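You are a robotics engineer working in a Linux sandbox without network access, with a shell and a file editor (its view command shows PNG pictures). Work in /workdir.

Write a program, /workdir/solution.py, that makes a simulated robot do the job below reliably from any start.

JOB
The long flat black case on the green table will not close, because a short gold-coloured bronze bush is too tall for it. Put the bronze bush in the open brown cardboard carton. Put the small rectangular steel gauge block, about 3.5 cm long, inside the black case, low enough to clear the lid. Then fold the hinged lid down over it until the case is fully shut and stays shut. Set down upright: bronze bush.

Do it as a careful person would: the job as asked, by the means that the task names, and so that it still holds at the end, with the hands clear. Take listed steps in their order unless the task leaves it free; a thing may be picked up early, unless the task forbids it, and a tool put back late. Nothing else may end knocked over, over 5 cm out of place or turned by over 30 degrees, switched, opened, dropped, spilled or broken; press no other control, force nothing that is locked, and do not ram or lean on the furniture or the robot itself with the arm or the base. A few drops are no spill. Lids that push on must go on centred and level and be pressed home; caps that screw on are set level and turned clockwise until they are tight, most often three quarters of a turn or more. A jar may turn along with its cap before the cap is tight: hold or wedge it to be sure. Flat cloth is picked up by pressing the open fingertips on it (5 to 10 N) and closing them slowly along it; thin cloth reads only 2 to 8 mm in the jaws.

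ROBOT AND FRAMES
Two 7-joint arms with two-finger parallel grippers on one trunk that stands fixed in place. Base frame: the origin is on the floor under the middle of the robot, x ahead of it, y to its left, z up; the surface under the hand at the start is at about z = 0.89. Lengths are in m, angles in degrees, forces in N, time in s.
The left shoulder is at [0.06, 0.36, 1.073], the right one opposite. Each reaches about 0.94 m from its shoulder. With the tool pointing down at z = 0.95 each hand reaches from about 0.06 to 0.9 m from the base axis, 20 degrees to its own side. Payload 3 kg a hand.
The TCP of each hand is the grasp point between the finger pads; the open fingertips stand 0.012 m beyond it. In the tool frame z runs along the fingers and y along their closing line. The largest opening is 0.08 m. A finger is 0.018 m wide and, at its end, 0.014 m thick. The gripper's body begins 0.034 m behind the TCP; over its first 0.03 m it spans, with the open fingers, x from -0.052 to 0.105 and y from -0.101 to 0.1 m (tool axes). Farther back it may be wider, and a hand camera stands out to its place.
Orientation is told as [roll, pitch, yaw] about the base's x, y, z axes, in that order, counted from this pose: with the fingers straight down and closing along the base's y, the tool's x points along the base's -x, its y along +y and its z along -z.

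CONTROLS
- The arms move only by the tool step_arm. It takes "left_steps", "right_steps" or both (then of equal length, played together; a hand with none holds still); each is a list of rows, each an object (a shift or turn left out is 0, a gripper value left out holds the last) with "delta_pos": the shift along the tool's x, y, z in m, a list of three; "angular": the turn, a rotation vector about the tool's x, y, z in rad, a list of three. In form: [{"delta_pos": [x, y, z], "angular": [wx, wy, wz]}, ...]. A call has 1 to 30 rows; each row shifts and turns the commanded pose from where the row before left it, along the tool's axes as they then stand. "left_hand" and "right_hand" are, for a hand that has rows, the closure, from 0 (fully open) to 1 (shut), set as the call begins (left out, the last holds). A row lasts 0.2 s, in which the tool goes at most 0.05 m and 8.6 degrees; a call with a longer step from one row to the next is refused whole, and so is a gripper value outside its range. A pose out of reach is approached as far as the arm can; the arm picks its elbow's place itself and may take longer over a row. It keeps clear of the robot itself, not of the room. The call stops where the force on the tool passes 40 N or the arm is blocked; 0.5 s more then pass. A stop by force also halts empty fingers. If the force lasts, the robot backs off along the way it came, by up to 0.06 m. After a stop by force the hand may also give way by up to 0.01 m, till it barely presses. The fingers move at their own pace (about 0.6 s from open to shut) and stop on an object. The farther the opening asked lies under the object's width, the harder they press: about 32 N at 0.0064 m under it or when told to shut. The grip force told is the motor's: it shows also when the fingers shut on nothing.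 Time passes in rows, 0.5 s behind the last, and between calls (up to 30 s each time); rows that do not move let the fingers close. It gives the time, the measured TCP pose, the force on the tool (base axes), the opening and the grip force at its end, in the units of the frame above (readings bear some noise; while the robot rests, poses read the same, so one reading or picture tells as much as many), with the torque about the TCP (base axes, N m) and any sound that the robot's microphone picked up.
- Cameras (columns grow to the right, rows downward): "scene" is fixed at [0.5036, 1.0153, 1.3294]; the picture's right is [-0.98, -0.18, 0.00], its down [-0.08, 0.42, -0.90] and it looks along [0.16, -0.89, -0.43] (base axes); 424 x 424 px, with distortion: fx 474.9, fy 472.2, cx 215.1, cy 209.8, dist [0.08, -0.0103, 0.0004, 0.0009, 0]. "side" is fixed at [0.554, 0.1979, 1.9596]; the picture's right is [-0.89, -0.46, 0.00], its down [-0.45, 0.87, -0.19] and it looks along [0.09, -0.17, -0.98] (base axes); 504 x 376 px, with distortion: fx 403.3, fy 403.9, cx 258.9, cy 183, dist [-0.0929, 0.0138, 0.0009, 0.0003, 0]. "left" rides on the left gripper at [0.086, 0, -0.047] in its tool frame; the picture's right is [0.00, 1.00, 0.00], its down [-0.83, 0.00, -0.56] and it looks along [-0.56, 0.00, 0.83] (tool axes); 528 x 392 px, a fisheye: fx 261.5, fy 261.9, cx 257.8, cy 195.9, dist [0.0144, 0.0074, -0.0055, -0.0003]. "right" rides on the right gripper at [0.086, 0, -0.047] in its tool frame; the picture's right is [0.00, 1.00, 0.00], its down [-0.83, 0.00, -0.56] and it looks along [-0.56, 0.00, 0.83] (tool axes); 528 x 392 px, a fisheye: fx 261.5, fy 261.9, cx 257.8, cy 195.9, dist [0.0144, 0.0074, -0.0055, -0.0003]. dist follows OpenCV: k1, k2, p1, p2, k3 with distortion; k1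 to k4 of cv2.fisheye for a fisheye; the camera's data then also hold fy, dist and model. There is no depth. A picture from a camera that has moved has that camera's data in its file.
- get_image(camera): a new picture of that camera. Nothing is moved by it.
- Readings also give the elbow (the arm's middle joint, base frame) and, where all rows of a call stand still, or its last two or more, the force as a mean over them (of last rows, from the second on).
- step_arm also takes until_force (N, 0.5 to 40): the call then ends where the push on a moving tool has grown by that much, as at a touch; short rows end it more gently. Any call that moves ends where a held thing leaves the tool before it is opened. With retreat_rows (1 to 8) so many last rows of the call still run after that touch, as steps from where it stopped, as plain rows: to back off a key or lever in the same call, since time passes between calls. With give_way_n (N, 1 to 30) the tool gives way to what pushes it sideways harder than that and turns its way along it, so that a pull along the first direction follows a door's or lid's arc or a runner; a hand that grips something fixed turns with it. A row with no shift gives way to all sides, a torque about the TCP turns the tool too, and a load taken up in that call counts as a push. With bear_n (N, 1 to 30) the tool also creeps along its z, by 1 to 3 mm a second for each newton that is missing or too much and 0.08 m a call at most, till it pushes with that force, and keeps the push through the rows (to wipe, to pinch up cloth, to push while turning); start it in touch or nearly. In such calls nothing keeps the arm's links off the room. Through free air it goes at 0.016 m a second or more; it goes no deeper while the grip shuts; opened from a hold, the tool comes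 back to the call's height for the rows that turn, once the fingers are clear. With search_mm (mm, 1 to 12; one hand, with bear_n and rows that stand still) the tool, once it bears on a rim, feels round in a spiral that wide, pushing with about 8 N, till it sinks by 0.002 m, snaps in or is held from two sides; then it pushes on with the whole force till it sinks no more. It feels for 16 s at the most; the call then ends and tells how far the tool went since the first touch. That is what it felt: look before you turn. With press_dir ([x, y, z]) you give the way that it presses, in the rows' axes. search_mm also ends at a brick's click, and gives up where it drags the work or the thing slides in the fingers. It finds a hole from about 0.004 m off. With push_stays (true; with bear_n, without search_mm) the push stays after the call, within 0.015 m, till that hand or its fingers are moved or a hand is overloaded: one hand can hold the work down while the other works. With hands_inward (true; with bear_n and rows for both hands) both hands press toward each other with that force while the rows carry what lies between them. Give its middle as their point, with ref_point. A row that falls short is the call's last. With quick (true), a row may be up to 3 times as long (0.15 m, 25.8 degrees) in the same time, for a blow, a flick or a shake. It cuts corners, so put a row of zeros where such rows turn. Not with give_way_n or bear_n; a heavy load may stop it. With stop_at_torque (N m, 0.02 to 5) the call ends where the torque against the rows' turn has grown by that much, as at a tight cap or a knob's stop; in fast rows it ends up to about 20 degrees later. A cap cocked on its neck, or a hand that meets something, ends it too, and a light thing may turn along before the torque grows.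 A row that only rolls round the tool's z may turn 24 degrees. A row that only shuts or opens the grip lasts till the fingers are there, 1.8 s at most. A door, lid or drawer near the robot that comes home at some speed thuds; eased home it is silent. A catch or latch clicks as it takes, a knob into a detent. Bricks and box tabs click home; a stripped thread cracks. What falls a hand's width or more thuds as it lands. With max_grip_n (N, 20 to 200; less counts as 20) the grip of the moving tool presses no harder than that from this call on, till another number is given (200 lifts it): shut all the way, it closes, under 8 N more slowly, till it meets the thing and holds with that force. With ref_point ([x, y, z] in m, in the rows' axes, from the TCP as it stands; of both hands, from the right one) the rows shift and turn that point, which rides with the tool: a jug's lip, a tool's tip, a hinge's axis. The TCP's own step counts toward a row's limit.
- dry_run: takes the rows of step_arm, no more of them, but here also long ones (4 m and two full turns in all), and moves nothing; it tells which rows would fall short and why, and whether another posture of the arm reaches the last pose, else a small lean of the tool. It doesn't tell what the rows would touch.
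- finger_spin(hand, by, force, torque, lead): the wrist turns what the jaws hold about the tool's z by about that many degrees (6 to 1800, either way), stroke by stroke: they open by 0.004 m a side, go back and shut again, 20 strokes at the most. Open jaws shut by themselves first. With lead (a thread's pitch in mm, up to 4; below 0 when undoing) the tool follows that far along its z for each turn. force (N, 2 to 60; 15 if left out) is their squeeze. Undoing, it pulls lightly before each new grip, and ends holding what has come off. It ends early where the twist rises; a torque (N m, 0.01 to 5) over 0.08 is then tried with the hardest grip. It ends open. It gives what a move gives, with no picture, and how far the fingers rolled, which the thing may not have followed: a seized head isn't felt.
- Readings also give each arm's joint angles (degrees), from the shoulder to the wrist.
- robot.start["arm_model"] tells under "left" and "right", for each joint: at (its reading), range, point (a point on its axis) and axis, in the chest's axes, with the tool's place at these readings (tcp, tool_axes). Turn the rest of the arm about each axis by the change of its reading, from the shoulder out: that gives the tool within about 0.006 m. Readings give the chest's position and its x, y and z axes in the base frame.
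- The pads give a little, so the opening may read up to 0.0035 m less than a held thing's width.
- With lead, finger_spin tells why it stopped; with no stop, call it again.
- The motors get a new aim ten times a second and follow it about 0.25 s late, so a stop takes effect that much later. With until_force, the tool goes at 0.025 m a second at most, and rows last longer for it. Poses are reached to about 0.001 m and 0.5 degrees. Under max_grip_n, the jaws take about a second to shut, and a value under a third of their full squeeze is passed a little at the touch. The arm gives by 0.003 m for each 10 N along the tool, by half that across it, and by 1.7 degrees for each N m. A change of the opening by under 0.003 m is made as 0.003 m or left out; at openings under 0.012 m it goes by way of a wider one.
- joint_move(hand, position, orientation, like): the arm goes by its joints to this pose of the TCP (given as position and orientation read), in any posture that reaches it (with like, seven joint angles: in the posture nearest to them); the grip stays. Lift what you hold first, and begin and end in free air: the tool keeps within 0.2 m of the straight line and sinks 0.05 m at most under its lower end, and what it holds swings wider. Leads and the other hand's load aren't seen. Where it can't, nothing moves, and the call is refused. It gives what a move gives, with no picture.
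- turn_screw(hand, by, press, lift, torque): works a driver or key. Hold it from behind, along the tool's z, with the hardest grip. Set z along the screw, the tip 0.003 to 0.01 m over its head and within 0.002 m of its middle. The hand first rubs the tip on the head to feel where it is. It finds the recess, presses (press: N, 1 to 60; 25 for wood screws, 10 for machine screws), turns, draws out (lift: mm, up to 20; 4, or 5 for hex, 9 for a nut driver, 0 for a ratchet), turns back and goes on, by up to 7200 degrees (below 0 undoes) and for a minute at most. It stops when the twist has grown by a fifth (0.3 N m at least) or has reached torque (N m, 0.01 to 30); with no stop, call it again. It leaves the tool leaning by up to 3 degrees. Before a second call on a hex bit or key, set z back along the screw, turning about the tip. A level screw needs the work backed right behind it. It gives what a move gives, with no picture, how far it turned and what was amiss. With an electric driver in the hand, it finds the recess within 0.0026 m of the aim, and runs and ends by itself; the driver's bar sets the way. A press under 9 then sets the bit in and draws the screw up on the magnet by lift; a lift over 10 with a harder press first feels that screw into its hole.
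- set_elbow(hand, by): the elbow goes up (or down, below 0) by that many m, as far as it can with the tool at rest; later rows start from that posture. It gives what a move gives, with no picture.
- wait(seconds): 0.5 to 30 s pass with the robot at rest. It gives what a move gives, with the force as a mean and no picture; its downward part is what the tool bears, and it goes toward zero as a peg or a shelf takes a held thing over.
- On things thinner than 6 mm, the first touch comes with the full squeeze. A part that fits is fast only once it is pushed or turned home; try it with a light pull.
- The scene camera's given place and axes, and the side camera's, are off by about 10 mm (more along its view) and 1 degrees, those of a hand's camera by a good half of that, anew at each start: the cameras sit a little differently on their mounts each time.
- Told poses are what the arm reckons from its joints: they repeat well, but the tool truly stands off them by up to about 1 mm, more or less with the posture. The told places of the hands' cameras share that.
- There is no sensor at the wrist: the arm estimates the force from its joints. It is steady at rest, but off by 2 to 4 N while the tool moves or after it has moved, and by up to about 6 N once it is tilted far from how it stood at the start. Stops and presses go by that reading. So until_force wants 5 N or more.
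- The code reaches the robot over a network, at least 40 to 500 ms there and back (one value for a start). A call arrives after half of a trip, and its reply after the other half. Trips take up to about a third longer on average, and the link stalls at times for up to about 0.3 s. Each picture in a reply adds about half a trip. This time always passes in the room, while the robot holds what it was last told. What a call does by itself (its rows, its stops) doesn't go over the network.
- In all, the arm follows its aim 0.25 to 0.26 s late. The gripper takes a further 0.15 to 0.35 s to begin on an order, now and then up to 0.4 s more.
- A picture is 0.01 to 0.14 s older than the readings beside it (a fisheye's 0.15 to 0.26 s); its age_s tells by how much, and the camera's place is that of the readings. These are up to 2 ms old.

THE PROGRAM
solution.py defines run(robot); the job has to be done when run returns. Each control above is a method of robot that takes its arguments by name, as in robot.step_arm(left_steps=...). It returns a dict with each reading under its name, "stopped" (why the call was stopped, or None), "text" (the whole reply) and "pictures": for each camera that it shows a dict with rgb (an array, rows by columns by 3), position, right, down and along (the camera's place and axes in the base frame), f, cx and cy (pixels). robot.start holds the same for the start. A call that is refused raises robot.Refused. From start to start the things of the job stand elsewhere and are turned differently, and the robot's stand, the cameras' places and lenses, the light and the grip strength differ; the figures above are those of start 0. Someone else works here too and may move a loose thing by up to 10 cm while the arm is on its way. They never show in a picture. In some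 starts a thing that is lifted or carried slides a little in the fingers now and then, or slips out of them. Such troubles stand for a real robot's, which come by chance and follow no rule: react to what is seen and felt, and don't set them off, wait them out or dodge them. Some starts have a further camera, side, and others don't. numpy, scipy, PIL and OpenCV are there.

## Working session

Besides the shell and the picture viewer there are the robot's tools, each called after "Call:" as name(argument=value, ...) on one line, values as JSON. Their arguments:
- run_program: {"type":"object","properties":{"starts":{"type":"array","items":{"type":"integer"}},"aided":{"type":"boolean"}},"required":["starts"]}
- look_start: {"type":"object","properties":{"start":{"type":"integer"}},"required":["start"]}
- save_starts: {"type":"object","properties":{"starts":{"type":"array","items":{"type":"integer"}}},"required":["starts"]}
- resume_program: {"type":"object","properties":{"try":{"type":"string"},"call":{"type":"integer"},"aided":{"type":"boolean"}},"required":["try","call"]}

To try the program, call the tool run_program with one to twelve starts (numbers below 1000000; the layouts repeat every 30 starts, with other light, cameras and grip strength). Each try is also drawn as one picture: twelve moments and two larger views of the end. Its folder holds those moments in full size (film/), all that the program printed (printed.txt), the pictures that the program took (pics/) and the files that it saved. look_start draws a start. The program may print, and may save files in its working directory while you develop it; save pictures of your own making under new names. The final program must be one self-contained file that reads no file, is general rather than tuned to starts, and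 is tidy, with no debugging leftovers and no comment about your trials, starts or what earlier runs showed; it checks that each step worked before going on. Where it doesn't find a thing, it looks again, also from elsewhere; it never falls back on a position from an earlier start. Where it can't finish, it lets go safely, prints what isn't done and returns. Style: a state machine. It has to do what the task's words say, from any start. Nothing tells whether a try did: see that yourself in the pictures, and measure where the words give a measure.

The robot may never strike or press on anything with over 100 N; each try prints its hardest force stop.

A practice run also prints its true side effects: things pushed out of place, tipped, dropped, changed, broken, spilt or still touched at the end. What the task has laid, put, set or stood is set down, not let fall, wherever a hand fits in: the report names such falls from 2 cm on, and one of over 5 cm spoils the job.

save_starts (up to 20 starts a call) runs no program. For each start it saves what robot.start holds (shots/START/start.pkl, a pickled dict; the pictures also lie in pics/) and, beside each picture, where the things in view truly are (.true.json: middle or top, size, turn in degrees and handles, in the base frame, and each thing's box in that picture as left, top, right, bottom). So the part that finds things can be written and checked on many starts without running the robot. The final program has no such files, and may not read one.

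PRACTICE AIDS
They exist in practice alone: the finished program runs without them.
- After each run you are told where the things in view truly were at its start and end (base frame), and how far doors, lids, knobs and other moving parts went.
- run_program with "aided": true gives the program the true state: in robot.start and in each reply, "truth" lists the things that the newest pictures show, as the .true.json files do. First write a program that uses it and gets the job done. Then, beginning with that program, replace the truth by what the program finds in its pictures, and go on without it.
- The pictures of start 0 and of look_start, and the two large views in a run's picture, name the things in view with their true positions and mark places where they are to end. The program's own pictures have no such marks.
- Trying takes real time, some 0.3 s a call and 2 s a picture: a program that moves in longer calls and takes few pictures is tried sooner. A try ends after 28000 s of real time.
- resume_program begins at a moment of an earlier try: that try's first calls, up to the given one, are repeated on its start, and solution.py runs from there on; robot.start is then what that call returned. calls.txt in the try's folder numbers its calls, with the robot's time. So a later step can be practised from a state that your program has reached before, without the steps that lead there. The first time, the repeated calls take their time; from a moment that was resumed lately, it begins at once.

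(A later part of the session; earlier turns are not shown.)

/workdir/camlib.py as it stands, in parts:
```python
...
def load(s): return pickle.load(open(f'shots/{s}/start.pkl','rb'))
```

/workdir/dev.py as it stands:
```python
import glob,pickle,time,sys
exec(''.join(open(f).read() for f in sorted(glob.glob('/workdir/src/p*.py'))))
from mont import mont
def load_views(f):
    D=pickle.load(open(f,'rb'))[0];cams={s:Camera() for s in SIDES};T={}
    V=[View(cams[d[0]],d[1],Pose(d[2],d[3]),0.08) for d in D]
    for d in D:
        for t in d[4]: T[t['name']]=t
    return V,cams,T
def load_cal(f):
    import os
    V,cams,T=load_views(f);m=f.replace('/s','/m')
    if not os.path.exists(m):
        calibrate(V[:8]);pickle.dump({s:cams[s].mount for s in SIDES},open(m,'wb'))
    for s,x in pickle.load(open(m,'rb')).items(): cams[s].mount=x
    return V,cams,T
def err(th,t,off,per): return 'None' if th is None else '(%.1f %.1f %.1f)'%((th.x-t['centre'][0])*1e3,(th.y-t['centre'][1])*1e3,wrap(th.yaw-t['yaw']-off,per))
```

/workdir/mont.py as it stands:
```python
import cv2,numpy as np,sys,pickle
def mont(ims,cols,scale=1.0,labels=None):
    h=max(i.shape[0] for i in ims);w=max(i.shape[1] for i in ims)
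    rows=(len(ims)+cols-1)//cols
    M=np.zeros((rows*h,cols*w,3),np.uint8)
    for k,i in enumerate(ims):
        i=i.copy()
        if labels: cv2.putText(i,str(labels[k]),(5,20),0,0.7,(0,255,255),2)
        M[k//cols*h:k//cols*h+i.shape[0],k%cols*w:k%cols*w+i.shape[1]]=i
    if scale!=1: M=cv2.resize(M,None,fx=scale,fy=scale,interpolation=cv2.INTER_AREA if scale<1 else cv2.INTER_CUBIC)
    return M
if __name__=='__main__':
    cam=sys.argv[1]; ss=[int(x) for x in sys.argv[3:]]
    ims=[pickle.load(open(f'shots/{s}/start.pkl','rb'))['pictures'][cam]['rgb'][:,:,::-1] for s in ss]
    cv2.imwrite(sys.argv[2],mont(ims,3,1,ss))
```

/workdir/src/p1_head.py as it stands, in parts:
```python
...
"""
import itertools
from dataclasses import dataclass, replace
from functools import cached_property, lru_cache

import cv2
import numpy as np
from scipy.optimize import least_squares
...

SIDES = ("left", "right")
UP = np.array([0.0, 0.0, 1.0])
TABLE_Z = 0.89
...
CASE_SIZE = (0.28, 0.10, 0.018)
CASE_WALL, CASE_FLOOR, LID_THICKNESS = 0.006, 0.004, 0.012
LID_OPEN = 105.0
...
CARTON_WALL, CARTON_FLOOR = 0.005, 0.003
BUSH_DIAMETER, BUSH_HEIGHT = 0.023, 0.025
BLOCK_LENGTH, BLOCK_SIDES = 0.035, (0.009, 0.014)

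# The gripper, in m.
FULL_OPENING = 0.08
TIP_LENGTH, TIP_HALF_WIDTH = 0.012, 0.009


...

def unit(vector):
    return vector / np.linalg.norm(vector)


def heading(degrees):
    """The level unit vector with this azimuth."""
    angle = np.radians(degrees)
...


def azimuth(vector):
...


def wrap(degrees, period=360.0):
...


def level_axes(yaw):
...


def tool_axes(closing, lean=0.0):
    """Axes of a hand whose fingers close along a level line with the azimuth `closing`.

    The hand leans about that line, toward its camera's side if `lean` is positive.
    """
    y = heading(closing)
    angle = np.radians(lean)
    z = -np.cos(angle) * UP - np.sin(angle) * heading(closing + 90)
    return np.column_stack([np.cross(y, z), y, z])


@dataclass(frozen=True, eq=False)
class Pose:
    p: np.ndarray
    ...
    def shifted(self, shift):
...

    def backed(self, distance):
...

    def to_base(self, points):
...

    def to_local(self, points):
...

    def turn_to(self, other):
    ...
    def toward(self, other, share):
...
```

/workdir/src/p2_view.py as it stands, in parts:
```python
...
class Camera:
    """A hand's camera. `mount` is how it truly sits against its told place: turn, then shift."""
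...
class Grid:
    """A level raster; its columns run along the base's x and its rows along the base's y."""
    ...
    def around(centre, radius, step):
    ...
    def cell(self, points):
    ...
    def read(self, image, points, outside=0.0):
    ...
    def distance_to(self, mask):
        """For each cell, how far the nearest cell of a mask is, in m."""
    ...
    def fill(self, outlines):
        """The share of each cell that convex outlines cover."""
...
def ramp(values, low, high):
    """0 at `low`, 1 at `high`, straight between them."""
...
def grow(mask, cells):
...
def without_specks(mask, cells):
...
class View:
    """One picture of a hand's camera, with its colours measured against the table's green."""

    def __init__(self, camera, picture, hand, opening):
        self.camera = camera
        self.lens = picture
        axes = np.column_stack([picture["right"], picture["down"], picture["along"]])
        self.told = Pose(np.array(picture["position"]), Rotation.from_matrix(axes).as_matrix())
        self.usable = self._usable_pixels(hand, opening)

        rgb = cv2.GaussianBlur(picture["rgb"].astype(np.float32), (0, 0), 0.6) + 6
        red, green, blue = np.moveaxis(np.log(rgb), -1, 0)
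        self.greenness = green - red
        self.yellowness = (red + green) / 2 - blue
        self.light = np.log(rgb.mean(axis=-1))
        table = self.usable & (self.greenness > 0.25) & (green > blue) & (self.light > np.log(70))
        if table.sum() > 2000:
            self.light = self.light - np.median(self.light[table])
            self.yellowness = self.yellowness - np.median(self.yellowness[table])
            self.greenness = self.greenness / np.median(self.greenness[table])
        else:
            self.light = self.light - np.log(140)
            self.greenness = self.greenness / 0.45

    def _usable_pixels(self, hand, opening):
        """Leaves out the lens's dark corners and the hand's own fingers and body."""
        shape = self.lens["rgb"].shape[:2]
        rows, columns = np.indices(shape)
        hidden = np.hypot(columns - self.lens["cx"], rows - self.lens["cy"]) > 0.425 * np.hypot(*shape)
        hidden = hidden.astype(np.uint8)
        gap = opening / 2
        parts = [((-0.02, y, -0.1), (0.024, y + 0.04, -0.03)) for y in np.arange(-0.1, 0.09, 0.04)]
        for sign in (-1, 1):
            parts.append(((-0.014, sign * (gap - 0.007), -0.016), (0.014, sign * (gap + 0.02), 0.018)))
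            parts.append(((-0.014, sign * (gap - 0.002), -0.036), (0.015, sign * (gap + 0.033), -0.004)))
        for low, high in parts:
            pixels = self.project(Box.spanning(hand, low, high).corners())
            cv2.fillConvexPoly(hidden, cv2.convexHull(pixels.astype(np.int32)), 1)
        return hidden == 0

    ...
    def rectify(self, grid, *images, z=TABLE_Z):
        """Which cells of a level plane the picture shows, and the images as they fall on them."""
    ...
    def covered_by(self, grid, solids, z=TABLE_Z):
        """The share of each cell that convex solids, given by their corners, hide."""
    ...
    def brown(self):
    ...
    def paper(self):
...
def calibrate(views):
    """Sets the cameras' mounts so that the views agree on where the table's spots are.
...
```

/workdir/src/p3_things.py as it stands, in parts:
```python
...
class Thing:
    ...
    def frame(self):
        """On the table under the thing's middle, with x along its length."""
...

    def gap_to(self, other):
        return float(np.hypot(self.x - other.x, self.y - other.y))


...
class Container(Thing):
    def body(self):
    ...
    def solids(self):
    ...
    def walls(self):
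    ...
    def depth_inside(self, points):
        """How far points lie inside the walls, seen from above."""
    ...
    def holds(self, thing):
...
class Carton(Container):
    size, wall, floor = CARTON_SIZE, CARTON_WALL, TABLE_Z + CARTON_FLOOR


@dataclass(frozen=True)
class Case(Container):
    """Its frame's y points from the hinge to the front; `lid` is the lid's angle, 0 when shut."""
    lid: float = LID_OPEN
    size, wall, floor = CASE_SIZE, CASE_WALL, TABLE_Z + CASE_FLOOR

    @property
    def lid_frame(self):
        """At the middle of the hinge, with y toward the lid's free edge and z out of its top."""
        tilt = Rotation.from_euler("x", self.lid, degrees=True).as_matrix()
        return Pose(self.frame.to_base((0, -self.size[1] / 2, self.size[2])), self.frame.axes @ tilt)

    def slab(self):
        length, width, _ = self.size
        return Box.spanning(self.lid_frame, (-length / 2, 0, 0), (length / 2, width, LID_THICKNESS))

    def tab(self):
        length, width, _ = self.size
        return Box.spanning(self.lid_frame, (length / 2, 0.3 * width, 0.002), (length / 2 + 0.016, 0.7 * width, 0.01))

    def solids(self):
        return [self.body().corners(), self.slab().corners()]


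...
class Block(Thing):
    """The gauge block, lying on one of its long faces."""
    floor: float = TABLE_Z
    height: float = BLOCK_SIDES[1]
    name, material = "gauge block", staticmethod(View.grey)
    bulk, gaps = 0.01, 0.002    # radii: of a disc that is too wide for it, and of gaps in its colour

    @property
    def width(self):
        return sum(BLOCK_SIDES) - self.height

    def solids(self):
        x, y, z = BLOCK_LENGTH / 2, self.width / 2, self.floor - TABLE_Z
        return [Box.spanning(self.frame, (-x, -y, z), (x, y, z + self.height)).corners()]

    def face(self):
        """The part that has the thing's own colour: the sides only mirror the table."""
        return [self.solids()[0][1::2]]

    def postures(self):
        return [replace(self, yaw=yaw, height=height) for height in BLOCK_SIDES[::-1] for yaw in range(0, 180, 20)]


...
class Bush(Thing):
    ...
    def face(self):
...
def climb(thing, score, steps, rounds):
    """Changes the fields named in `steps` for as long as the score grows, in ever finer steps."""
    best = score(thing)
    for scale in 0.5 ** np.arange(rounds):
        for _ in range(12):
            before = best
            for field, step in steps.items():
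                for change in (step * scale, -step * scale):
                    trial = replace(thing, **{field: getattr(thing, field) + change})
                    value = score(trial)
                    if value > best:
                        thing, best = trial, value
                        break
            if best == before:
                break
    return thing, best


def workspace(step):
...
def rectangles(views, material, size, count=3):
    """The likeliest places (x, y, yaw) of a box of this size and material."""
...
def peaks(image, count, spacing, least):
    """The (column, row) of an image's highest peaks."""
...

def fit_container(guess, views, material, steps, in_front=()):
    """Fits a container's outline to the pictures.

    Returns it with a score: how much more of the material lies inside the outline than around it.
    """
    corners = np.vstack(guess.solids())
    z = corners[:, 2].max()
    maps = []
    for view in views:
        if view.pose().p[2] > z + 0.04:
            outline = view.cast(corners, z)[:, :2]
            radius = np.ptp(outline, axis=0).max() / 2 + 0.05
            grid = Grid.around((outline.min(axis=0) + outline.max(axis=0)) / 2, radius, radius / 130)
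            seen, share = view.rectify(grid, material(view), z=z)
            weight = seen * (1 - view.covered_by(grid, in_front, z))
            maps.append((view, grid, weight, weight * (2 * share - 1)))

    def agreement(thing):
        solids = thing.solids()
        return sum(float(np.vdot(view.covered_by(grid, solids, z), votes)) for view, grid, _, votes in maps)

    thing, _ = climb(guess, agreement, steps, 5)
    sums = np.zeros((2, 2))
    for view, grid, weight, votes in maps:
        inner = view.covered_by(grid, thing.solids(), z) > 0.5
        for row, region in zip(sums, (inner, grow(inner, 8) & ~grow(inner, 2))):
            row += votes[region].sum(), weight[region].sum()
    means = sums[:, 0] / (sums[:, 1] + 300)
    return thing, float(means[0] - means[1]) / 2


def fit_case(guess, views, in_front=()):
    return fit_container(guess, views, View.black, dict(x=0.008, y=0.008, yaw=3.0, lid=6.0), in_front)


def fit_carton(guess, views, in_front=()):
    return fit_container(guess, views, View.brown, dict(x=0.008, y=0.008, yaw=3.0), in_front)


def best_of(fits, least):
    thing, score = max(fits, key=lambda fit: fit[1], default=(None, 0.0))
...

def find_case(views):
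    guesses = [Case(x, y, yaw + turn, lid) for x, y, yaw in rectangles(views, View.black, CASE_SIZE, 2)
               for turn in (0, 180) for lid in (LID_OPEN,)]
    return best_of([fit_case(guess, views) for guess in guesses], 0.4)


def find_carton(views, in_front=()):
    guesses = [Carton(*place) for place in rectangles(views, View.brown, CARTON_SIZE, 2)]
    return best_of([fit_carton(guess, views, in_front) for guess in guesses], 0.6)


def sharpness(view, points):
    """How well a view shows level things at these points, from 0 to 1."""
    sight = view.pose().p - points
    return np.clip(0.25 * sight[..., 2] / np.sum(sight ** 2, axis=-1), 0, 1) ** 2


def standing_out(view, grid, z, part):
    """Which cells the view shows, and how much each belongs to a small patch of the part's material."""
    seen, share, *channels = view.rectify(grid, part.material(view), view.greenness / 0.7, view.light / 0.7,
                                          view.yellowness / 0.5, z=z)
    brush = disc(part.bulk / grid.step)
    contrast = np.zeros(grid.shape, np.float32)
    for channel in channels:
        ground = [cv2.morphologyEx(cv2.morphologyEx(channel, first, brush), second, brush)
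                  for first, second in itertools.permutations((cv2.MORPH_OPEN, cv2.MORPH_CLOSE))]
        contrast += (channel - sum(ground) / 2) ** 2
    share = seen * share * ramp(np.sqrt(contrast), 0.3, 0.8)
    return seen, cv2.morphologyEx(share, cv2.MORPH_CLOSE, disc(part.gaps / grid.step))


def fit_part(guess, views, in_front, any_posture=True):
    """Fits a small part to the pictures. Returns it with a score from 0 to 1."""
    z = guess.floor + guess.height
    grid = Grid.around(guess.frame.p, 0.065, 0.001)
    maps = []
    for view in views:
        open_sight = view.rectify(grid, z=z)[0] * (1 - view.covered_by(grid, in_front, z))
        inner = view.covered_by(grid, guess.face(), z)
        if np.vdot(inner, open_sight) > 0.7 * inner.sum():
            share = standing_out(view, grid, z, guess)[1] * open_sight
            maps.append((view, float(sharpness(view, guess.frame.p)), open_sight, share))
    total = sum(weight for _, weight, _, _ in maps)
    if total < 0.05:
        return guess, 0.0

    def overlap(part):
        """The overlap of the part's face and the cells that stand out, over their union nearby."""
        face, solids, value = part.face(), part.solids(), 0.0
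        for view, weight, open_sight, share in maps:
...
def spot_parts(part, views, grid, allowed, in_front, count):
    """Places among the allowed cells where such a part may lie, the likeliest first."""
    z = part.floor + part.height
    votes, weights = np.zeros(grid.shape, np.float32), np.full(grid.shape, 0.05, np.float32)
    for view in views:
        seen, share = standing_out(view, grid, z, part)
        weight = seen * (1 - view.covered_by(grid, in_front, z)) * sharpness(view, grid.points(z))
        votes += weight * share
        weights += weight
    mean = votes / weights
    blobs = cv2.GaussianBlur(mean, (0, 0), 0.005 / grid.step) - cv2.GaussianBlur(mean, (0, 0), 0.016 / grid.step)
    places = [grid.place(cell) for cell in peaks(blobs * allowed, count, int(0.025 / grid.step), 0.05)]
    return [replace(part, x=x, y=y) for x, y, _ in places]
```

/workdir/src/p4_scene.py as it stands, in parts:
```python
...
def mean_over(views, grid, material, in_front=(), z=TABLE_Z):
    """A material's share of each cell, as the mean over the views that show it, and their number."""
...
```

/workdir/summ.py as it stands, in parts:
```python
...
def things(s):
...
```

View /workdir/pics/a.png

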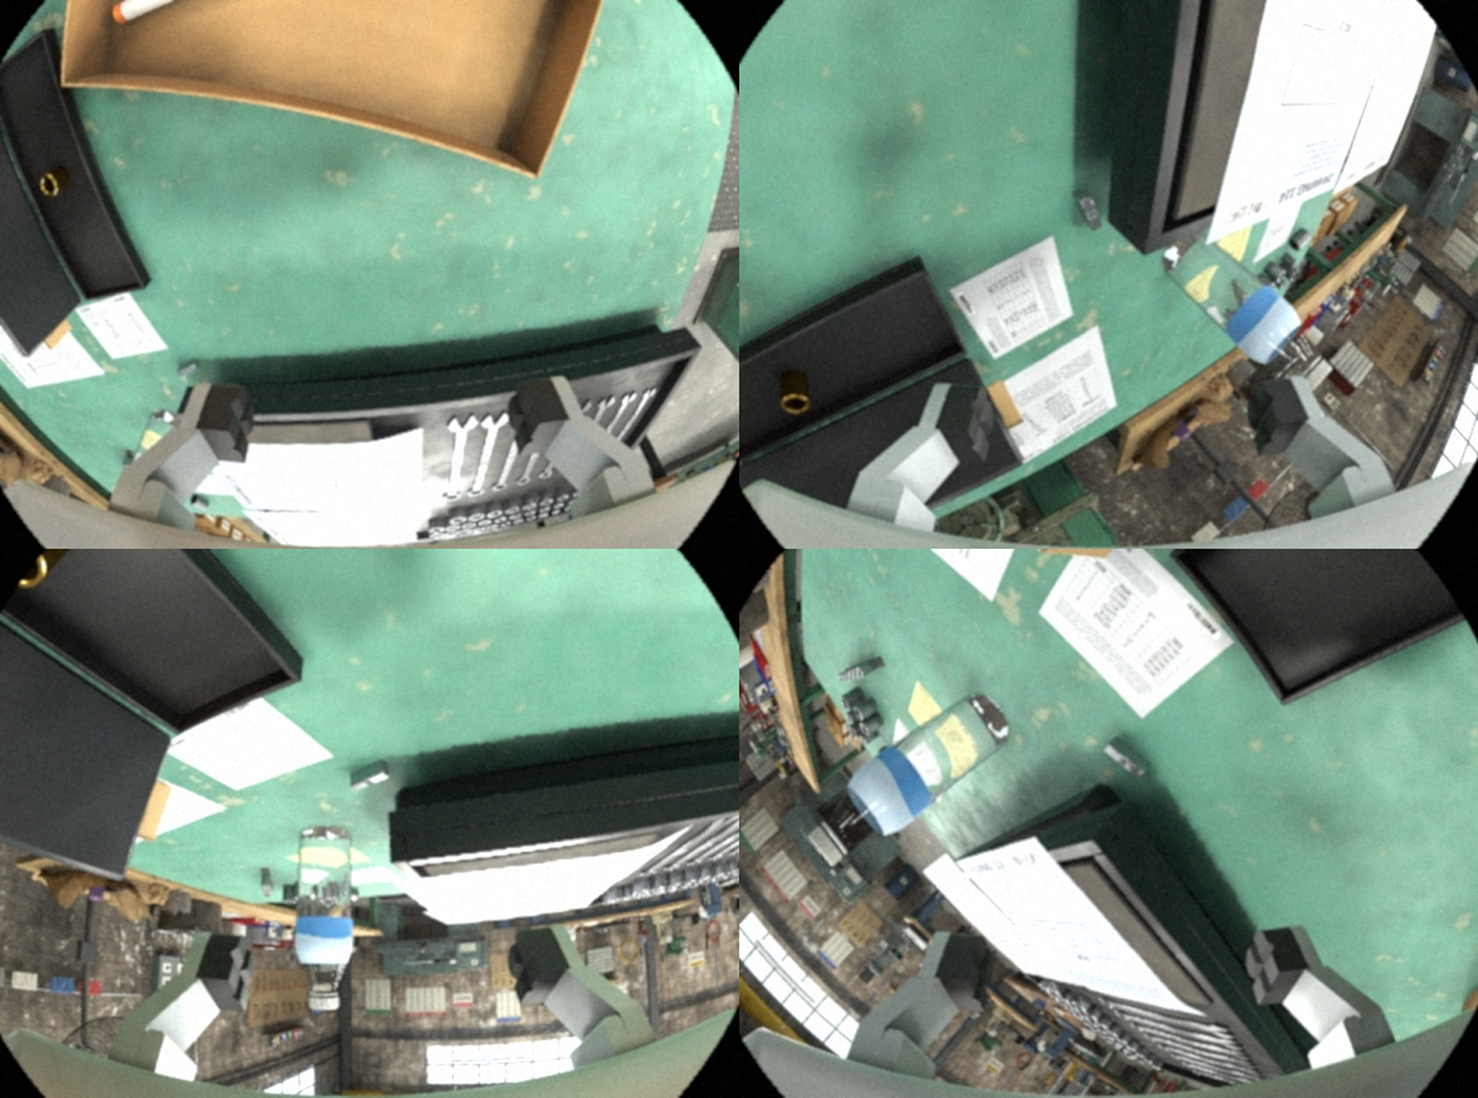

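```bash
cd /workdir && cat > t_tray.py <<'E'
from dev import *
for f,y in (('data/s0.pkl',.33),('data/s1.pkl',.3),('data/s7.pkl',.3),('data/s12.pkl',.3),('data/s16.pkl',.3)):
    V,cams,T=load_cal(f);print(f)
    xs=np.arange(.89,1.08,.01)
    print('      ',' '.join('%5.2f'%x for x in xs))
    for i,v in enumerate(V):
        g=Grid(np.array([.89,y]),.01,(1,len(xs)))
        s,l,gr=v.rectify(g,v.light,v.greenness)
        if s.sum()>12:
            print('%2d L  '%i,' '.join('%5.2f'%a if b else '  -  ' for a,b in zip(l[0],s[0])))
            if i in(2,4): print('%2d G  '%i,' '.join('%5.2f'%a if b else '  -  ' for a,b in zip(gr[0],s[0])))
E
python3 t_tray.py
```

```text
data/s0.pkl
        0.89  0.90  0.91  0.92  0.93  0.94  0.95  0.96  0.97  0.98  0.99  1.00  1.01  1.02  1.03  1.04  1.05  1.06  1.07  1.08
 0 L   -0.43 -0.44 -0.47 -0.30 -0.77 -1.20 -1.20 -1.41 -1.80 -1.74 -1.73 -1.72 -1.45 -1.37 -1.36 -1.32 -1.12 -1.24 -1.24 -1.20
 1 L   -0.50 -0.12 -0.07 -0.44 -0.86 -1.03 -1.20 -1.56 -1.87 -1.91 -1.56 -1.50 -1.50   -     -     -     -     -     -     -  
 6 L   -0.06 -0.04 -0.04 -0.50 -1.24 -1.31 -1.41 -1.71 -1.40 -1.46 -1.23 -1.45 -1.41 -0.18 -0.05 -0.08 -0.16 -0.27  0.05  0.58
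 8 L   -0.00  0.02  0.02 -0.39 -1.62 -1.71 -1.74 -1.40 -1.39 -1.40 -1.38 -1.32 -0.23 -0.16 -0.11 -0.07 -0.12 -0.25 -0.30 -0.57
 9 L   -0.57 -0.59 -0.58 -0.62 -1.20 -1.33 -1.52 -1.70 -1.88 -1.92 -1.87 -1.99 -2.04 -1.45 -1.43 -1.43 -1.44 -1.42 -1.41 -1.43
10 L    0.03  0.03  0.03 -0.13 -0.91 -1.06 -1.22 -1.30 -1.34 -1.37 -1.19 -1.40 -1.40 -1.42 -0.56 -0.28 -0.38 -0.45 -0.46 -0.48
data/s1.pkl
        0.89  0.90  0.91  0.92  0.93  0.94  0.95  0.96  0.97  0.98  0.99  1.00  1.01  1.02  1.03  1.04  1.05  1.06  1.07  1.08
 0 L   -0.08 -0.07 -0.09 -0.26 -0.81 -1.06 -1.23 -1.27 -1.82 -1.92 -1.51 -1.48 -1.38 -1.20 -1.39 -1.43 -1.29 -0.27  0.02  0.00
 1 L   -0.07 -0.06 -0.11 -0.31 -0.63 -0.84 -1.03 -1.17 -1.59 -1.78 -1.52 -1.42 -1.41 -1.31 -1.35 -1.42 -1.28   -     -     -  
 4 L   -0.09 -0.09 -0.11 -0.42 -0.93 -1.12 -1.29 -1.50 -2.02 -1.88 -1.50 -1.49 -1.24 -1.35 -1.41 -1.53 -1.19 -0.09 -0.04 -0.22
 4 G    1.08  1.03  1.06  1.05  1.13  1.34  1.12  0.81  0.58  0.44  0.18  0.20  0.14  0.14  0.13  0.20 -0.10 -0.20 -0.23 -0.21
 5 L   -0.03 -0.02 -0.06 -0.26 -0.81 -1.04 -1.25 -1.41 -1.79 -1.38 -1.35 -1.30 -1.33 -1.39 -1.37 -0.82 -0.40 -0.80 -0.63 -0.26
 7 L   -0.16 -0.18 -0.26 -0.52 -0.94 -1.14 -1.32 -1.43 -1.41 -1.32 -1.34 -1.32 -1.33 -0.87 -0.57 -1.01 -0.75 -0.39 -0.36 -0.34
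data/s7.pkl
        0.89  0.90  0.91  0.92  0.93  0.94  0.95  0.96  0.97  0.98  0.99  1.00  1.01  1.02  1.03  1.04  1.05  1.06  1.07  1.08
 0 L   -0.78 -0.71 -0.65 -0.59 -0.56 -0.51 -0.52 -0.30 -1.08 -2.25 -2.10 -1.67 -1.65 -1.62 -1.40 -1.54 -1.56 -1.56 -1.25 -0.21
 8 L   -0.59 -0.08 -0.17 -0.40 -1.06 -1.29 -1.45 -1.43 -1.26 -1.18 -1.18 -1.15 -1.28   -     -     -     -     -     -     -  
data/s12.pkl
        0.89  0.90  0.91  0.92  0.93  0.94  0.95  0.96  0.97  0.98  0.99  1.00  1.01  1.02  1.03  1.04  1.05  1.06  1.07  1.08
 0 L   -0.09 -0.10 -0.12 -0.51 -1.05 -1.22 -1.39 -1.48 -1.98 -1.79 -1.44 -1.35 -1.42 -1.46 -1.35 -1.27 -0.38 -0.00 -0.49 -0.78
 1 L   -0.03 -0.06 -0.12 -0.38 -0.93 -1.05 -1.26 -1.45 -2.10 -2.04 -1.39 -1.35 -1.37 -1.38 -1.39   -     -     -     -     -  
 2 L   -0.06 -0.11 -0.16 -0.45 -1.15 -1.46 -1.58 -1.68 -1.95 -1.51 -1.44 -1.44 -1.54 -1.37 -0.75 -0.10 -0.42 -0.69 -1.00 -1.49
 2 G    1.10  1.17  1.23  1.17  1.14  1.34  1.07  0.96  0.98  0.89  0.80  0.72  0.95  0.66  0.16 -0.02  0.01 -0.03 -0.08 -0.04
 4 L   -0.03 -0.06 -0.10 -0.33 -1.10 -1.24 -1.41 -1.42 -1.81 -1.38 -1.33 -1.28 -1.34 -1.37 -1.33 -0.28  0.04 -0.46 -0.64 -0.80
 4 G    1.09  1.17  1.25  1.17  1.17  1.13  1.19  0.79  0.91  0.88  0.83  0.55  0.80  0.79  0.73  0.06  0.01 -0.01  0.03 -0.01
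 6 L   -0.03 -0.03 -0.08 -0.29 -1.12 -1.31 -1.44 -1.43 -1.40 -1.31 -1.23 -1.36 -1.32 -0.96 -0.13 -0.13 -0.14 -0.14 -0.12 -0.08
 9 L    0.03  0.02 -0.04 -0.38 -1.11 -1.29 -1.43 -1.56 -2.31 -1.85 -1.77 -1.87 -2.04 -1.76 -1.39 -1.22 -1.26 -1.29 -1.29 -1.30
data/s16.pkl
        0.89  0.90  0.91  0.92  0.93  0.94  0.95  0.96  0.97  0.98  0.99  1.00  1.01  1.02  1.03  1.04  1.05  1.06  1.07  1.08
 0 L   -0.72 -0.70 -0.72 -0.39 -0.06 -0.10 -0.11 -0.14 -0.47 -1.01 -1.16 -1.27 -1.43 -1.89 -1.94 -1.92 -2.00 -1.96 -1.75 -1.54
 1 L   -0.11 -0.07 -0.06 -0.06 -0.05 -0.05 -0.05 -0.14 -0.48 -0.98 -1.13 -1.30 -1.77 -1.99 -1.98 -1.68 -1.50 -1.46 -1.45   -  
 4 L   -0.07 -0.09 -0.08 -0.07 -0.06 -0.08 -0.08 -0.12 -0.45 -1.26 -1.54 -1.62 -1.70 -2.20 -2.29 -1.88 -1.57 -1.61 -1.64   -  
 4 G    0.47  1.12  1.13  1.16  1.12  1.13  1.13  1.12  1.09  1.08  1.39  1.02  0.80  0.71  0.80  0.82  0.75  0.65  0.85   -  
 5 L   -0.07 -0.03 -0.03 -0.03 -0.03 -0.03 -0.04 -0.11 -0.69 -1.15 -1.43 -1.58 -1.72 -2.16 -1.59 -1.45 -1.49 -1.60 -1.50 -1.47
 7 L   -0.14 -0.12 -0.11 -0.09 -0.10 -0.09 -0.11 -0.21 -0.59 -1.14 -1.38 -1.57 -1.70 -1.84 -1.35 -1.35 -1.23 -1.37 -1.39 -1.22
 8 L   -0.06 -0.04 -0.03 -0.02 -0.01 -0.02 -0.04 -0.11 -0.61 -1.09 -1.36 -1.46 -1.60 -1.24 -1.13 -1.14 -1.18 -1.20 -1.18 -1.20
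 9 L   -0.05 -0.01  0.01  0.02  0.02  0.01 -0.03 -0.11 -0.63 -0.96 -1.20 -1.36 -1.48 -1.83 -1.83 -1.79 -1.77 -1.80 -1.78 -1.75
```

```bash
cd /workdir && cat > t_tray.py <<'E'
from dev import *
ims=[]
for f in sorted(glob.glob('data/s*.pkl')):
    V,cams,T=load_cal(f);W=V[:8]
    c=T['black gauge case'];fr=Pose(np.array([*c['centre'][:2],0]),level_axes(c['yaw']-90))
    g=Grid.around(fr.to_base((.3,.1,0)),.3,.002)
    a=mean_over(W,g,lambda v:ramp(v.light,-.9,-1.2)*ramp(cv2.blur(v.greenness,(3,3)),1.05,.85))[0]
    b=mean_over(W,g,lambda v:ramp(v.light,-.7,-1.))[0]
    im=np.dstack([b*120,(a>.5)*255,a*255]).astype(np.uint8)
    if 'gauge block' in T: cv2.circle(im,tuple(g.cell(np.array(T['gauge block']['centre'])).astype(int)),3,(255,0,255),-1)
    if c['yaw']>80: cv2.line(im,*[tuple(g.cell(np.array([c['centre'][0]+.308,y])).astype(int)) for y in(-1,1)],(255,255,255))
    ims.append(im[::-1].copy())
cv2.imwrite('pics/a.png',mont(ims,3,1.4))
E
python3 t_tray.py
```

```text
(no output)
```

View /workdir/pics/a.png

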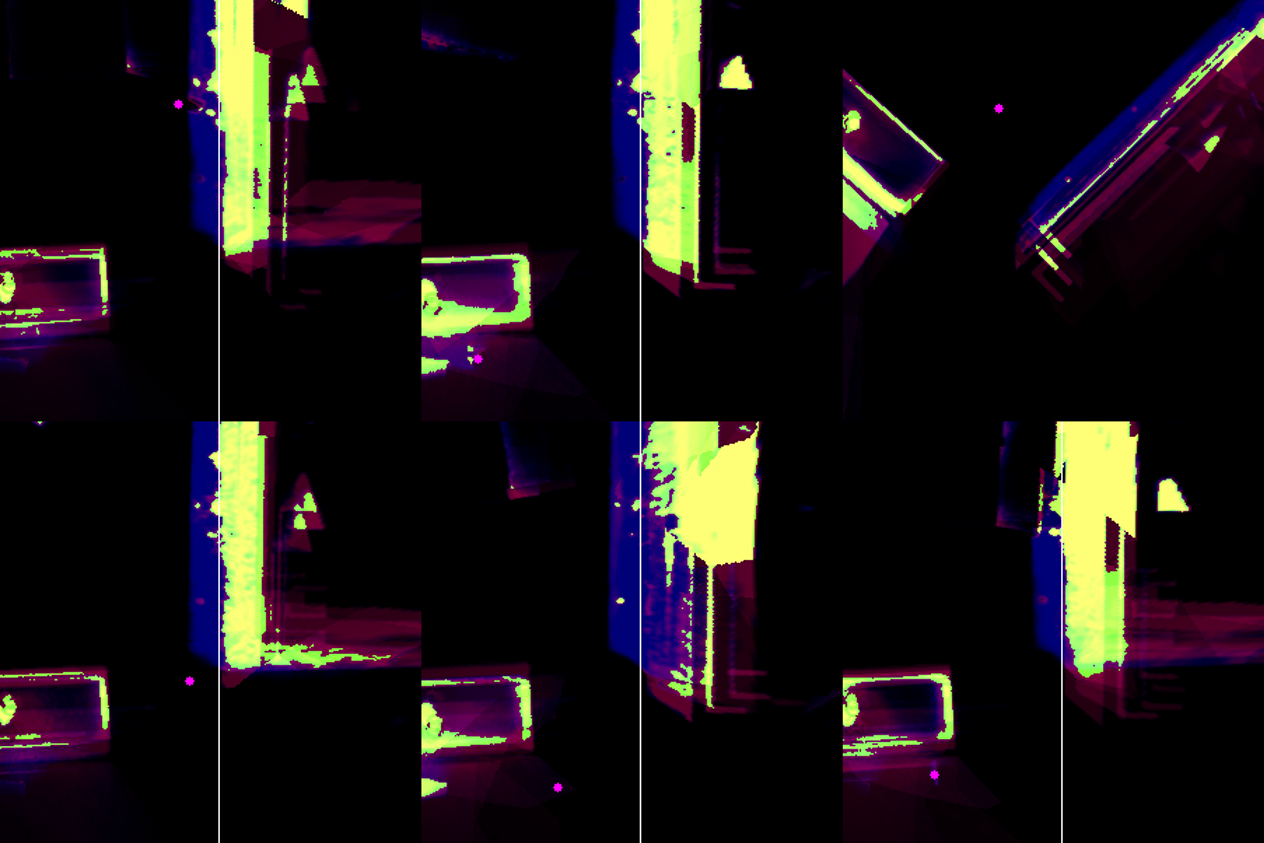

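```bash
cd /workdir && cat > t_part.py <<'E'
from dev import *
f=sys.argv[1];V,cams,T=load_cal(f);t=T['gauge block'];b=Block(*t['centre'][:2],t['yaw']+90)
ims=[];D=pickle.load(open(f,'rb'))[0]
g=Grid.around(b.frame.p,.065,.001);z=b.floor+b.height
for v in V:
    seen,*rgb=v.rectify(g,*np.moveaxis(v.lens['rgb'],-1,0),z=z)
    if seen[65,65]:
        im=np.dstack(rgb[::-1]).astype(np.uint8);sh=standing_out(v,g,z,b)[1]
        ims.append(np.vstack([im,np.dstack([sh*255,sh*255,np.maximum(sh,v.covered_by(g,b.face(),z)*.5)*255]).astype(np.uint8)]))
        print(fit_part(b,[v],[]))
cv2.imwrite('pics/a.png',mont(ims,8,1.5))
E
python3 t_part.py data/s16.pkl
```

```text
(Block(x=np.float64(0.8931250000000001), y=np.float64(-0.171375), yaw=np.float64(30.0), floor=0.89, height=0.014), 0.30967167104081667)
(Block(x=np.float64(0.8965000000000001), y=-0.171, yaw=np.float64(22.5), floor=0.89, height=0.014), 0.5332489716718711)
(Block(x=np.float64(0.89425), y=np.float64(-0.17175), yaw=np.float64(30.0), floor=0.89, height=0.014), 0.36407473460171)
(Block(x=np.float64(0.894625), y=-0.171, yaw=np.float64(38.75), floor=0.89, height=0.014), 0.14798987783842016)
(Block(x=np.float64(0.8935000000000001), y=np.float64(-0.17250000000000001), yaw=np.float64(30.0), floor=0.89, height=0.014), 0.3206456021362621)
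(Block(x=np.float64(0.8965000000000001), y=-0.171, yaw=np.float64(26.25), floor=0.89, height=0.014), 0.5531116108931611)
(Block(x=np.float64(0.8728750000000002), y=np.float64(-0.18975000000000003), yaw=np.float64(5.0), floor=0.89, height=0.014), 0.39386302455095906)
```

View /workdir/pics/a.png

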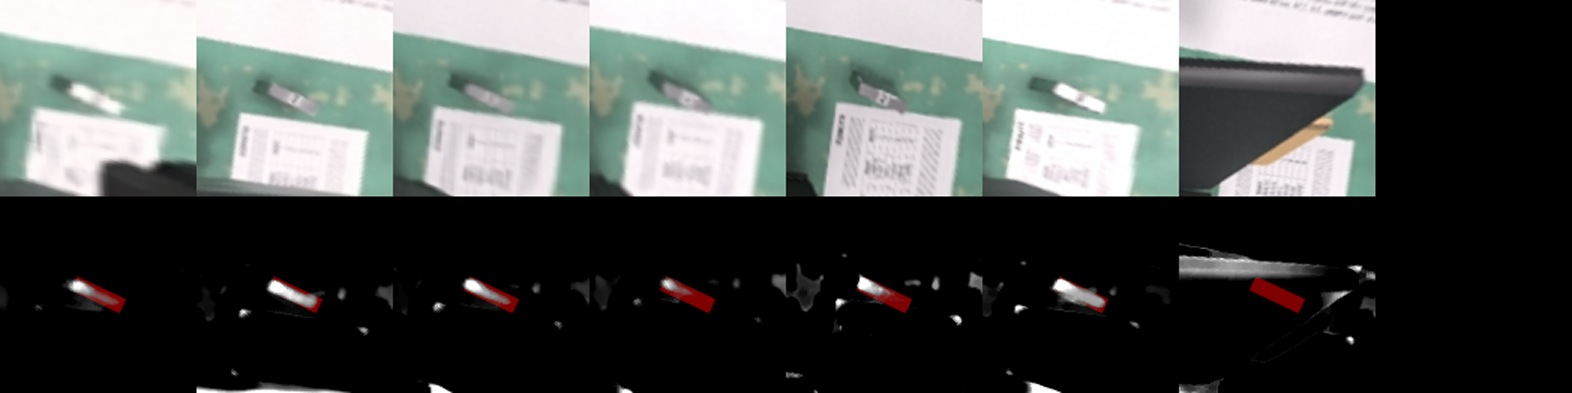

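```bash
cd /workdir && python3 - <<'E'
import re
p='src/p3_things.py';s=open(p).read()
s=s.replace("""    share = seen * share * ramp(np.sqrt(contrast), 0.3, 0.8)
""","""    narrow = share - cv2.morphologyEx(share, cv2.MORPH_OPEN, brush)
    share = seen * np.maximum(narrow, share * ramp(np.sqrt(contrast), 0.3, 0.8))
""")
open(p,'w').write(s)
E
python3 t_part.py data/s16.pkl
cat > t_bottle.py <<'E'
from dev import *
ims=[]
for f in sorted(glob.glob('data/s*.pkl')):
    V,cams,T=load_cal(f);W=V[:8]
    c=T['black gauge case'];fr=Pose(np.array([*c['centre'][:2],0]),level_axes(c['yaw']-90))
    g=Grid.around(fr.to_base((.35,-.07,0)),.2,.004);row=[]
    for h in (.09,.11,.13,.15,.17):
        a,n=mean_over(W,g,View.blue,z=TABLE_Z+h)
        row.append(np.dstack([a*255,((a>.6)&(n>1))*255,n*30]).astype(np.uint8)[::-1])
    ims.append(np.vstack(row))
cv2.imwrite('pics/b.png',mont(ims,6,1.6))
E
python3 t_bottle.py
```

```text
(Block(x=np.float64(0.895), y=np.float64(-0.172125), yaw=np.float64(12.5), floor=0.89, height=0.014), 0.6098253862404382)
(Block(x=np.float64(0.8976250000000001), y=np.float64(-0.17025), yaw=np.float64(22.5), floor=0.89, height=0.014), 0.8022556106696304)
(Block(x=np.float64(0.8965), y=-0.171, yaw=np.float64(23.75), floor=0.89, height=0.014), 0.7485555420426522)
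(Block(x=np.float64(0.89575), y=np.float64(-0.17400000000000002), yaw=np.float64(11.25), floor=0.89, height=0.014), 0.3651105229156777)
(Block(x=np.float64(0.895375), y=np.float64(-0.17212500000000003), yaw=np.float64(25.0), floor=0.89, height=0.014), 0.5085142603022174)
(Block(x=np.float64(0.898375), y=-0.171, yaw=np.float64(22.5), floor=0.89, height=0.014), 0.7686762133155789)
(Block(x=np.float64(0.8728750000000002), y=np.float64(-0.18975000000000003), yaw=np.float64(5.0), floor=0.89, height=0.014), 0.3927244036897534)
```

View /workdir/pics/b.png

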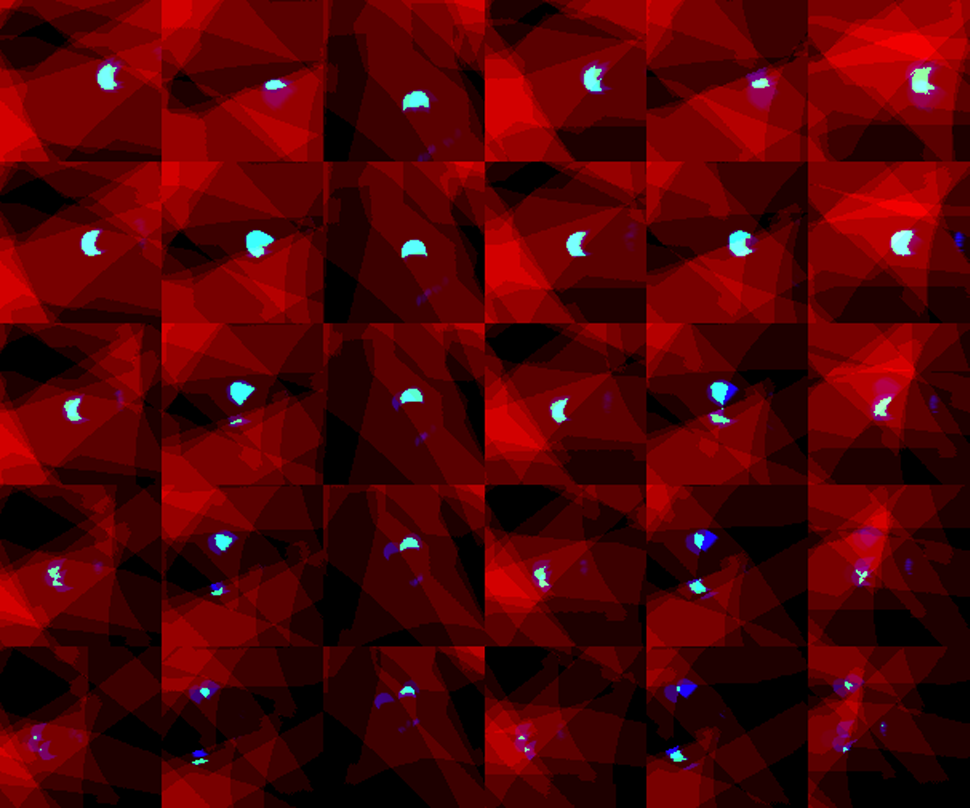

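```bash
cd /workdir && cat > src/p4_scene.py <<'E'


# ---------------------------------------------------------------- the scene

def mean_over(views, grid, material, in_front=(), z=TABLE_Z):
    """A material's share of each cell, as the mean over the views that show it, and their weight."""
    votes, weights = np.zeros(grid.shape, np.float32), np.zeros(grid.shape, np.float32)
    for view in views:
        seen, share = view.rectify(grid, material(view), z=z)
        seen &= ~grow(view.covered_by(grid, in_front, z) > 0, 1)
        weight = seen * sharpness(view.pose().p, grid.points(z))
        votes += weight * share
        weights += weight
    return votes / (weights + 1e-6), weights


def patches(mask):
    """For each cell of a mask, how many cells its connected patch has."""
    _, labels, sizes, _ = cv2.connectedComponentsWithStats(mask.astype(np.uint8))
    return mask * sizes[labels, cv2.CC_STAT_AREA]


@dataclass(frozen=True, eq=False)
class Table:
    """A map of the table. All but `top` and `coverage` hold each cell's distance from something."""
    grid: Grid
    top: np.ndarray
    coverage: np.ndarray    # how well the pictures have shown each cell
    room: np.ndarray        # from anything but bare table
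    small_things: np.ndarray
    trays: np.ndarray
    bottles: np.ndarray

    @staticmethod
    def seen_in(views, containers):
        def flat(view):
            return np.maximum(ramp(view.greenness, 0.45, 0.75), view.paper())

        def dark(view):
            return ramp(view.light, -0.7, -1.0)

        grid = workspace(0.004)
        green, coverage = mean_over(views, grid, View.green, containers)
        sizes = patches(without_specks(green > 0.6, 2))
        widest = grid.place(np.argwhere((sizes == sizes.max()) & (sizes > 0))[:, ::-1])
        top = grid.fill([np.vstack([widest, *containers])]) > 0.5
        known = top & (coverage > 0)

        small_things = known & without_specks(mean_over(views, grid, flat, containers)[0] < 0.35, 2)
        shade = mean_over(views, grid, dark, containers)[0] > 0.7
        points = grid.points(0)
        nearer = points * (1 - TRAY_SHADOW / np.maximum(np.linalg.norm(points, axis=-1, keepdims=True), 0.1))
        trays = patches(without_specks(shade & grid.read(shade, nearer, False) & grow(top, 20), 2)) > 300
        label, weight = mean_over(views, grid, View.blue, z=TABLE_Z + BOTTLE_LABEL_HEIGHT)
        bottles = grow(without_specks((label > 0.6) & (weight > 0.02), 2), 3)
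        taken = without_specks(green < 0.5, 3) | ~known
        return Table(grid, top, coverage, *map(grid.distance_to, (taken, small_things, trays, bottles)))

    def gaps(self, distances, height, points):
        """How far points are from the things of one of the maps, which are so high."""
        aside, above = self.grid.read(distances, points, 1.0), points[..., 2] - TABLE_Z - height
        return np.where(aside > 0, np.hypot(aside, np.maximum(above, 0)), above)


@dataclass(frozen=True, eq=False)
class Scene:
    table: Table
    case: Case
    carton: Carton

    @cached_property
    def boxes(self):
        return [*self.case.walls(), self.case.slab(), self.case.tab(), *self.carton.walls()]

    def with_lid(self, angle):
        return replace(self, case=replace(self.case, lid=angle))

    def container_of(self, part):
        return next((box for box in (self.case, self.carton) if box.holds(part)), None)

    def in_front(self, container):
        """What may hide a part that lies in this container, or on the table if it is None."""
        lid = [self.case.slab().corners(), self.case.tab().corners()]
        if container is None:
            return [*lid, self.case.body().corners(), self.carton.body().corners()]
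        other = self.carton if container is self.case else self.case
        return [*lid, other.body().corners(), *(wall.corners() for wall in container.walls())]

    def gaps(self, points, working):
        """How far points of a hand are from the things. Its `working` ones may go down among small things."""
        table = self.table
        tall = np.min([*(box.distance(points) for box in self.boxes), table.gaps(table.trays, TRAY_HEIGHT, points),
                       table.gaps(table.bottles, BOTTLE_HEIGHT, points)], axis=0)
        ground = TABLE_Z + SMALL_THING_HEIGHT * (self.carton.depth_inside(points) > 0)
        low = np.minimum(points[..., 2] - ground, table.gaps(table.small_things, SMALL_THING_HEIGHT, points))
        return np.where(working, tall, np.minimum(tall, low))

    def in_sight(self, eyes, point):
        """From which of the eyes nothing hides a point."""
        lines = point + np.linspace(0.02, 0.18, 30)[:, None, None] * unit(eyes - point)
        return self.gaps(lines, True).min(axis=0) > 0.008

    def contradicted_by(self, view):
        """Whether a picture shows bare table where the case or the carton should be."""
        for box in (self.case, self.carton):
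            grid = Grid.around(box.frame.p, 0.33, 0.003)
            seen, green = view.rectify(grid, view.green())
            bare = seen & (green > 0.8) & (sharpness(view.pose().p, grid.points()) > 0.03)
            for field, step in box.fit_steps.items():
                for change in (-step, step):
                    bare &= view.covered_by(grid, box.changed(field, change).solids()) > 0.99
            if without_specks(bare, 1).sum() * grid.step ** 2 > 0.001:
                return True
        return False

    def search(self, kind, views, near=None):
        """Fits of a kind of part with their scores, the best first; `near` narrows the search."""
        fits = []
        for container in (self.case, self.carton, None):
            if near is not None:
                grid = Grid.around(near, 0.15, 0.002)
            else:
                grid = Grid.around(container.frame.p, 0.21, 0.002) if container else workspace(0.003)
            points, table = grid.points(), self.table
            if container:
                allowed = container.depth_inside(points) > 0.002
            else:
                allowed = ((np.maximum(self.case.depth_inside(points), self.carton.depth_inside(points)) < -0.008)
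                           & table.grid.read(grow(table.top, 3) & (table.trays > 0), points, False))
            allowed &= nearest_shoulder(points) < REACH + 0.02
            if allowed.any():
                sample, in_front = kind(0, 0, 0, container.floor if container else TABLE_Z), self.in_front(container)
                guesses = spot_parts(sample, views, grid, allowed, in_front, 4 if near is None else 2)
                fits += [fit_part(guess, views, in_front) for guess in guesses]
        return sorted(fits, key=lambda fit: -fit[1])

    def blind_spots(self, count):
        """The places within reach that the pictures of the table have shown least well."""
        table, points = self.table, self.table.grid.points()
        outside = np.maximum(self.case.depth_inside(points), self.carton.depth_inside(points)) < -0.015
        open_table = table.top & outside & (table.trays > 0.01) & (nearest_shoulder(points) < REACH)
        need = cv2.GaussianBlur(open_table * ramp(table.coverage, 1.5, 0.0), (0, 0), 8) * open_table
        return [table.grid.place(cell) for cell in peaks(need, count, int(0.15 / table.grid.step), 0.02)]

    def free_floor(self, views):
        """A grid over the carton and how far each cell is from its walls and from what lies in it."""
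        grid = Grid.around(self.carton.frame.p, 0.21, 0.003)
        inside = self.carton.depth_inside(grid.points()) > 0
        z, in_front = self.carton.floor + 0.008, self.in_front(self.carton)

        def foreign(view):
            seen, greenness, yellowness = view.rectify(grid, view.greenness, view.yellowness, z=z)
            floor = seen & inside & (view.covered_by(grid, in_front, z) == 0)
            if not floor.any():
                return 1 - view.brown()
            return np.maximum(ramp(np.abs(view.greenness - np.median(greenness[floor])), 0.4, 0.7),
                              ramp(np.abs(view.yellowness - np.median(yellowness[floor])), 0.2, 0.4))

        taken, weight = mean_over(views, grid, foreign, in_front, z)
        return grid, grid.distance_to(without_specks((taken > 0.4) | (weight == 0), 1) | ~inside)
E
cat > src/p5_arm.py <<'E'


# ---------------------------------------------------------------- the arms

class Setback(Exception):
    """Something did not go as planned; the job backs off, looks again and tries anew."""


def balls(low, high, radius):
    """Balls that fill a box, as rows of x, y, z and radius."""
    spans = [np.linspace(a + radius, b - radius, 1 + int(np.ceil(((b - a) / radius - 2.01) / 1.5)))
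             for a, b in zip(low, high)]
    return np.array([(*centre, radius) for centre in itertools.product(*spans)])


# The hand in its tool frame: one shut finger, and the body with the camera and the flange.
FINGER = np.vstack([balls((-0.009, 0, -0.012), (0.009, 0.014, 0.012), 0.005),
                    balls((-0.011, 0, -0.038), (0.011, 0.028, -0.012), 0.008)])
BODY = np.vstack([balls((-0.021, -0.102, -0.058), (0.021, 0.102, -0.034), 0.012),
                  balls((-0.032, -0.102, -0.15), (0.032, 0.102, -0.05), 0.032),
                  balls((-0.054, -0.017, -0.084), (-0.03, 0.017, -0.041), 0.012),
                  balls((0.073, -0.016, -0.084), (0.112, 0.016, -0.043), 0.011),
                  balls((0.02, -0.015, -0.11), (0.09, 0.015, -0.08), 0.015),
                  balls((-0.046, -0.046, -0.3), (0.046, 0.046, -0.12), 0.046)])
WRIST_RADIUS = 0.055


def stacked(poses):
    return np.array([pose.p for pose in poses]), np.array([pose.axes for pose in poses])


def shortfall(value, least, ample):
    """A cost: 0 for an ample value, 1 for the least that will do, and infinite below that."""
    return np.where(value < least, np.inf, ramp(value, ample, least) ** 2)


class Arm:
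    def __init__(self, robot, side):
        self.robot, self.side = robot, side
        self.sign = 1 if side == "left" else -1
        self.shoulder = SHOULDERS[side]
        self.camera = Camera()
        self.load = None        # the corners of the held part, in the tool frame
        self.heard = ""
        self.read(robot.start)
        self.outward = azimuth(self.pose.p - self.shoulder)

    # What the arm can reach

    def wrist(self, p, z):
        """The wrist's middle, and the direction in which it stands off the tool's axis."""
        on_axis = p - WRIST_BACK * z
        inward = self.shoulder - on_axis
        inward = unit(inward - np.sum(inward * z, axis=-1, keepdims=True) * z)
        return on_axis + WRIST_OFFSET * inward, inward

    def spare_reach(self, p, axes):
        return ARM_LENGTH - np.linalg.norm(self.wrist(p, axes[..., 2])[0] - self.shoulder, axis=-1)

    def twist(self, p, axes):
        """About the angle of the last joint."""
        inward = np.einsum("...i,...ij", self.wrist(p, axes[..., 2])[1], axes)
        angle = self.sign * np.degrees(np.arctan2(inward[..., 1], inward[..., 0]))
        middle = np.mean(TWIST_RANGE)
        return middle + wrap(angle - middle)

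    def twisted(self, p, z, twist):
        """The pose with this place, direction of the fingers and twist."""
        x = Rotation.from_rotvec(-self.sign * np.radians(twist) * z).apply(self.wrist(p, z)[1])
        return Pose(p, np.column_stack([x, np.cross(z, x), z]))

    def clearance(self, scene, p, axes, opening, load=None):
        """For each pose, the least gap between the things and the hand, its load or the forearm."""
        load = np.zeros((0, 3)) if load is None else load
        working = np.vstack([FINGER, FINGER * (1, -1, 1, 1), np.column_stack([load, np.zeros(len(load))])])
        local = np.vstack([working, BODY])
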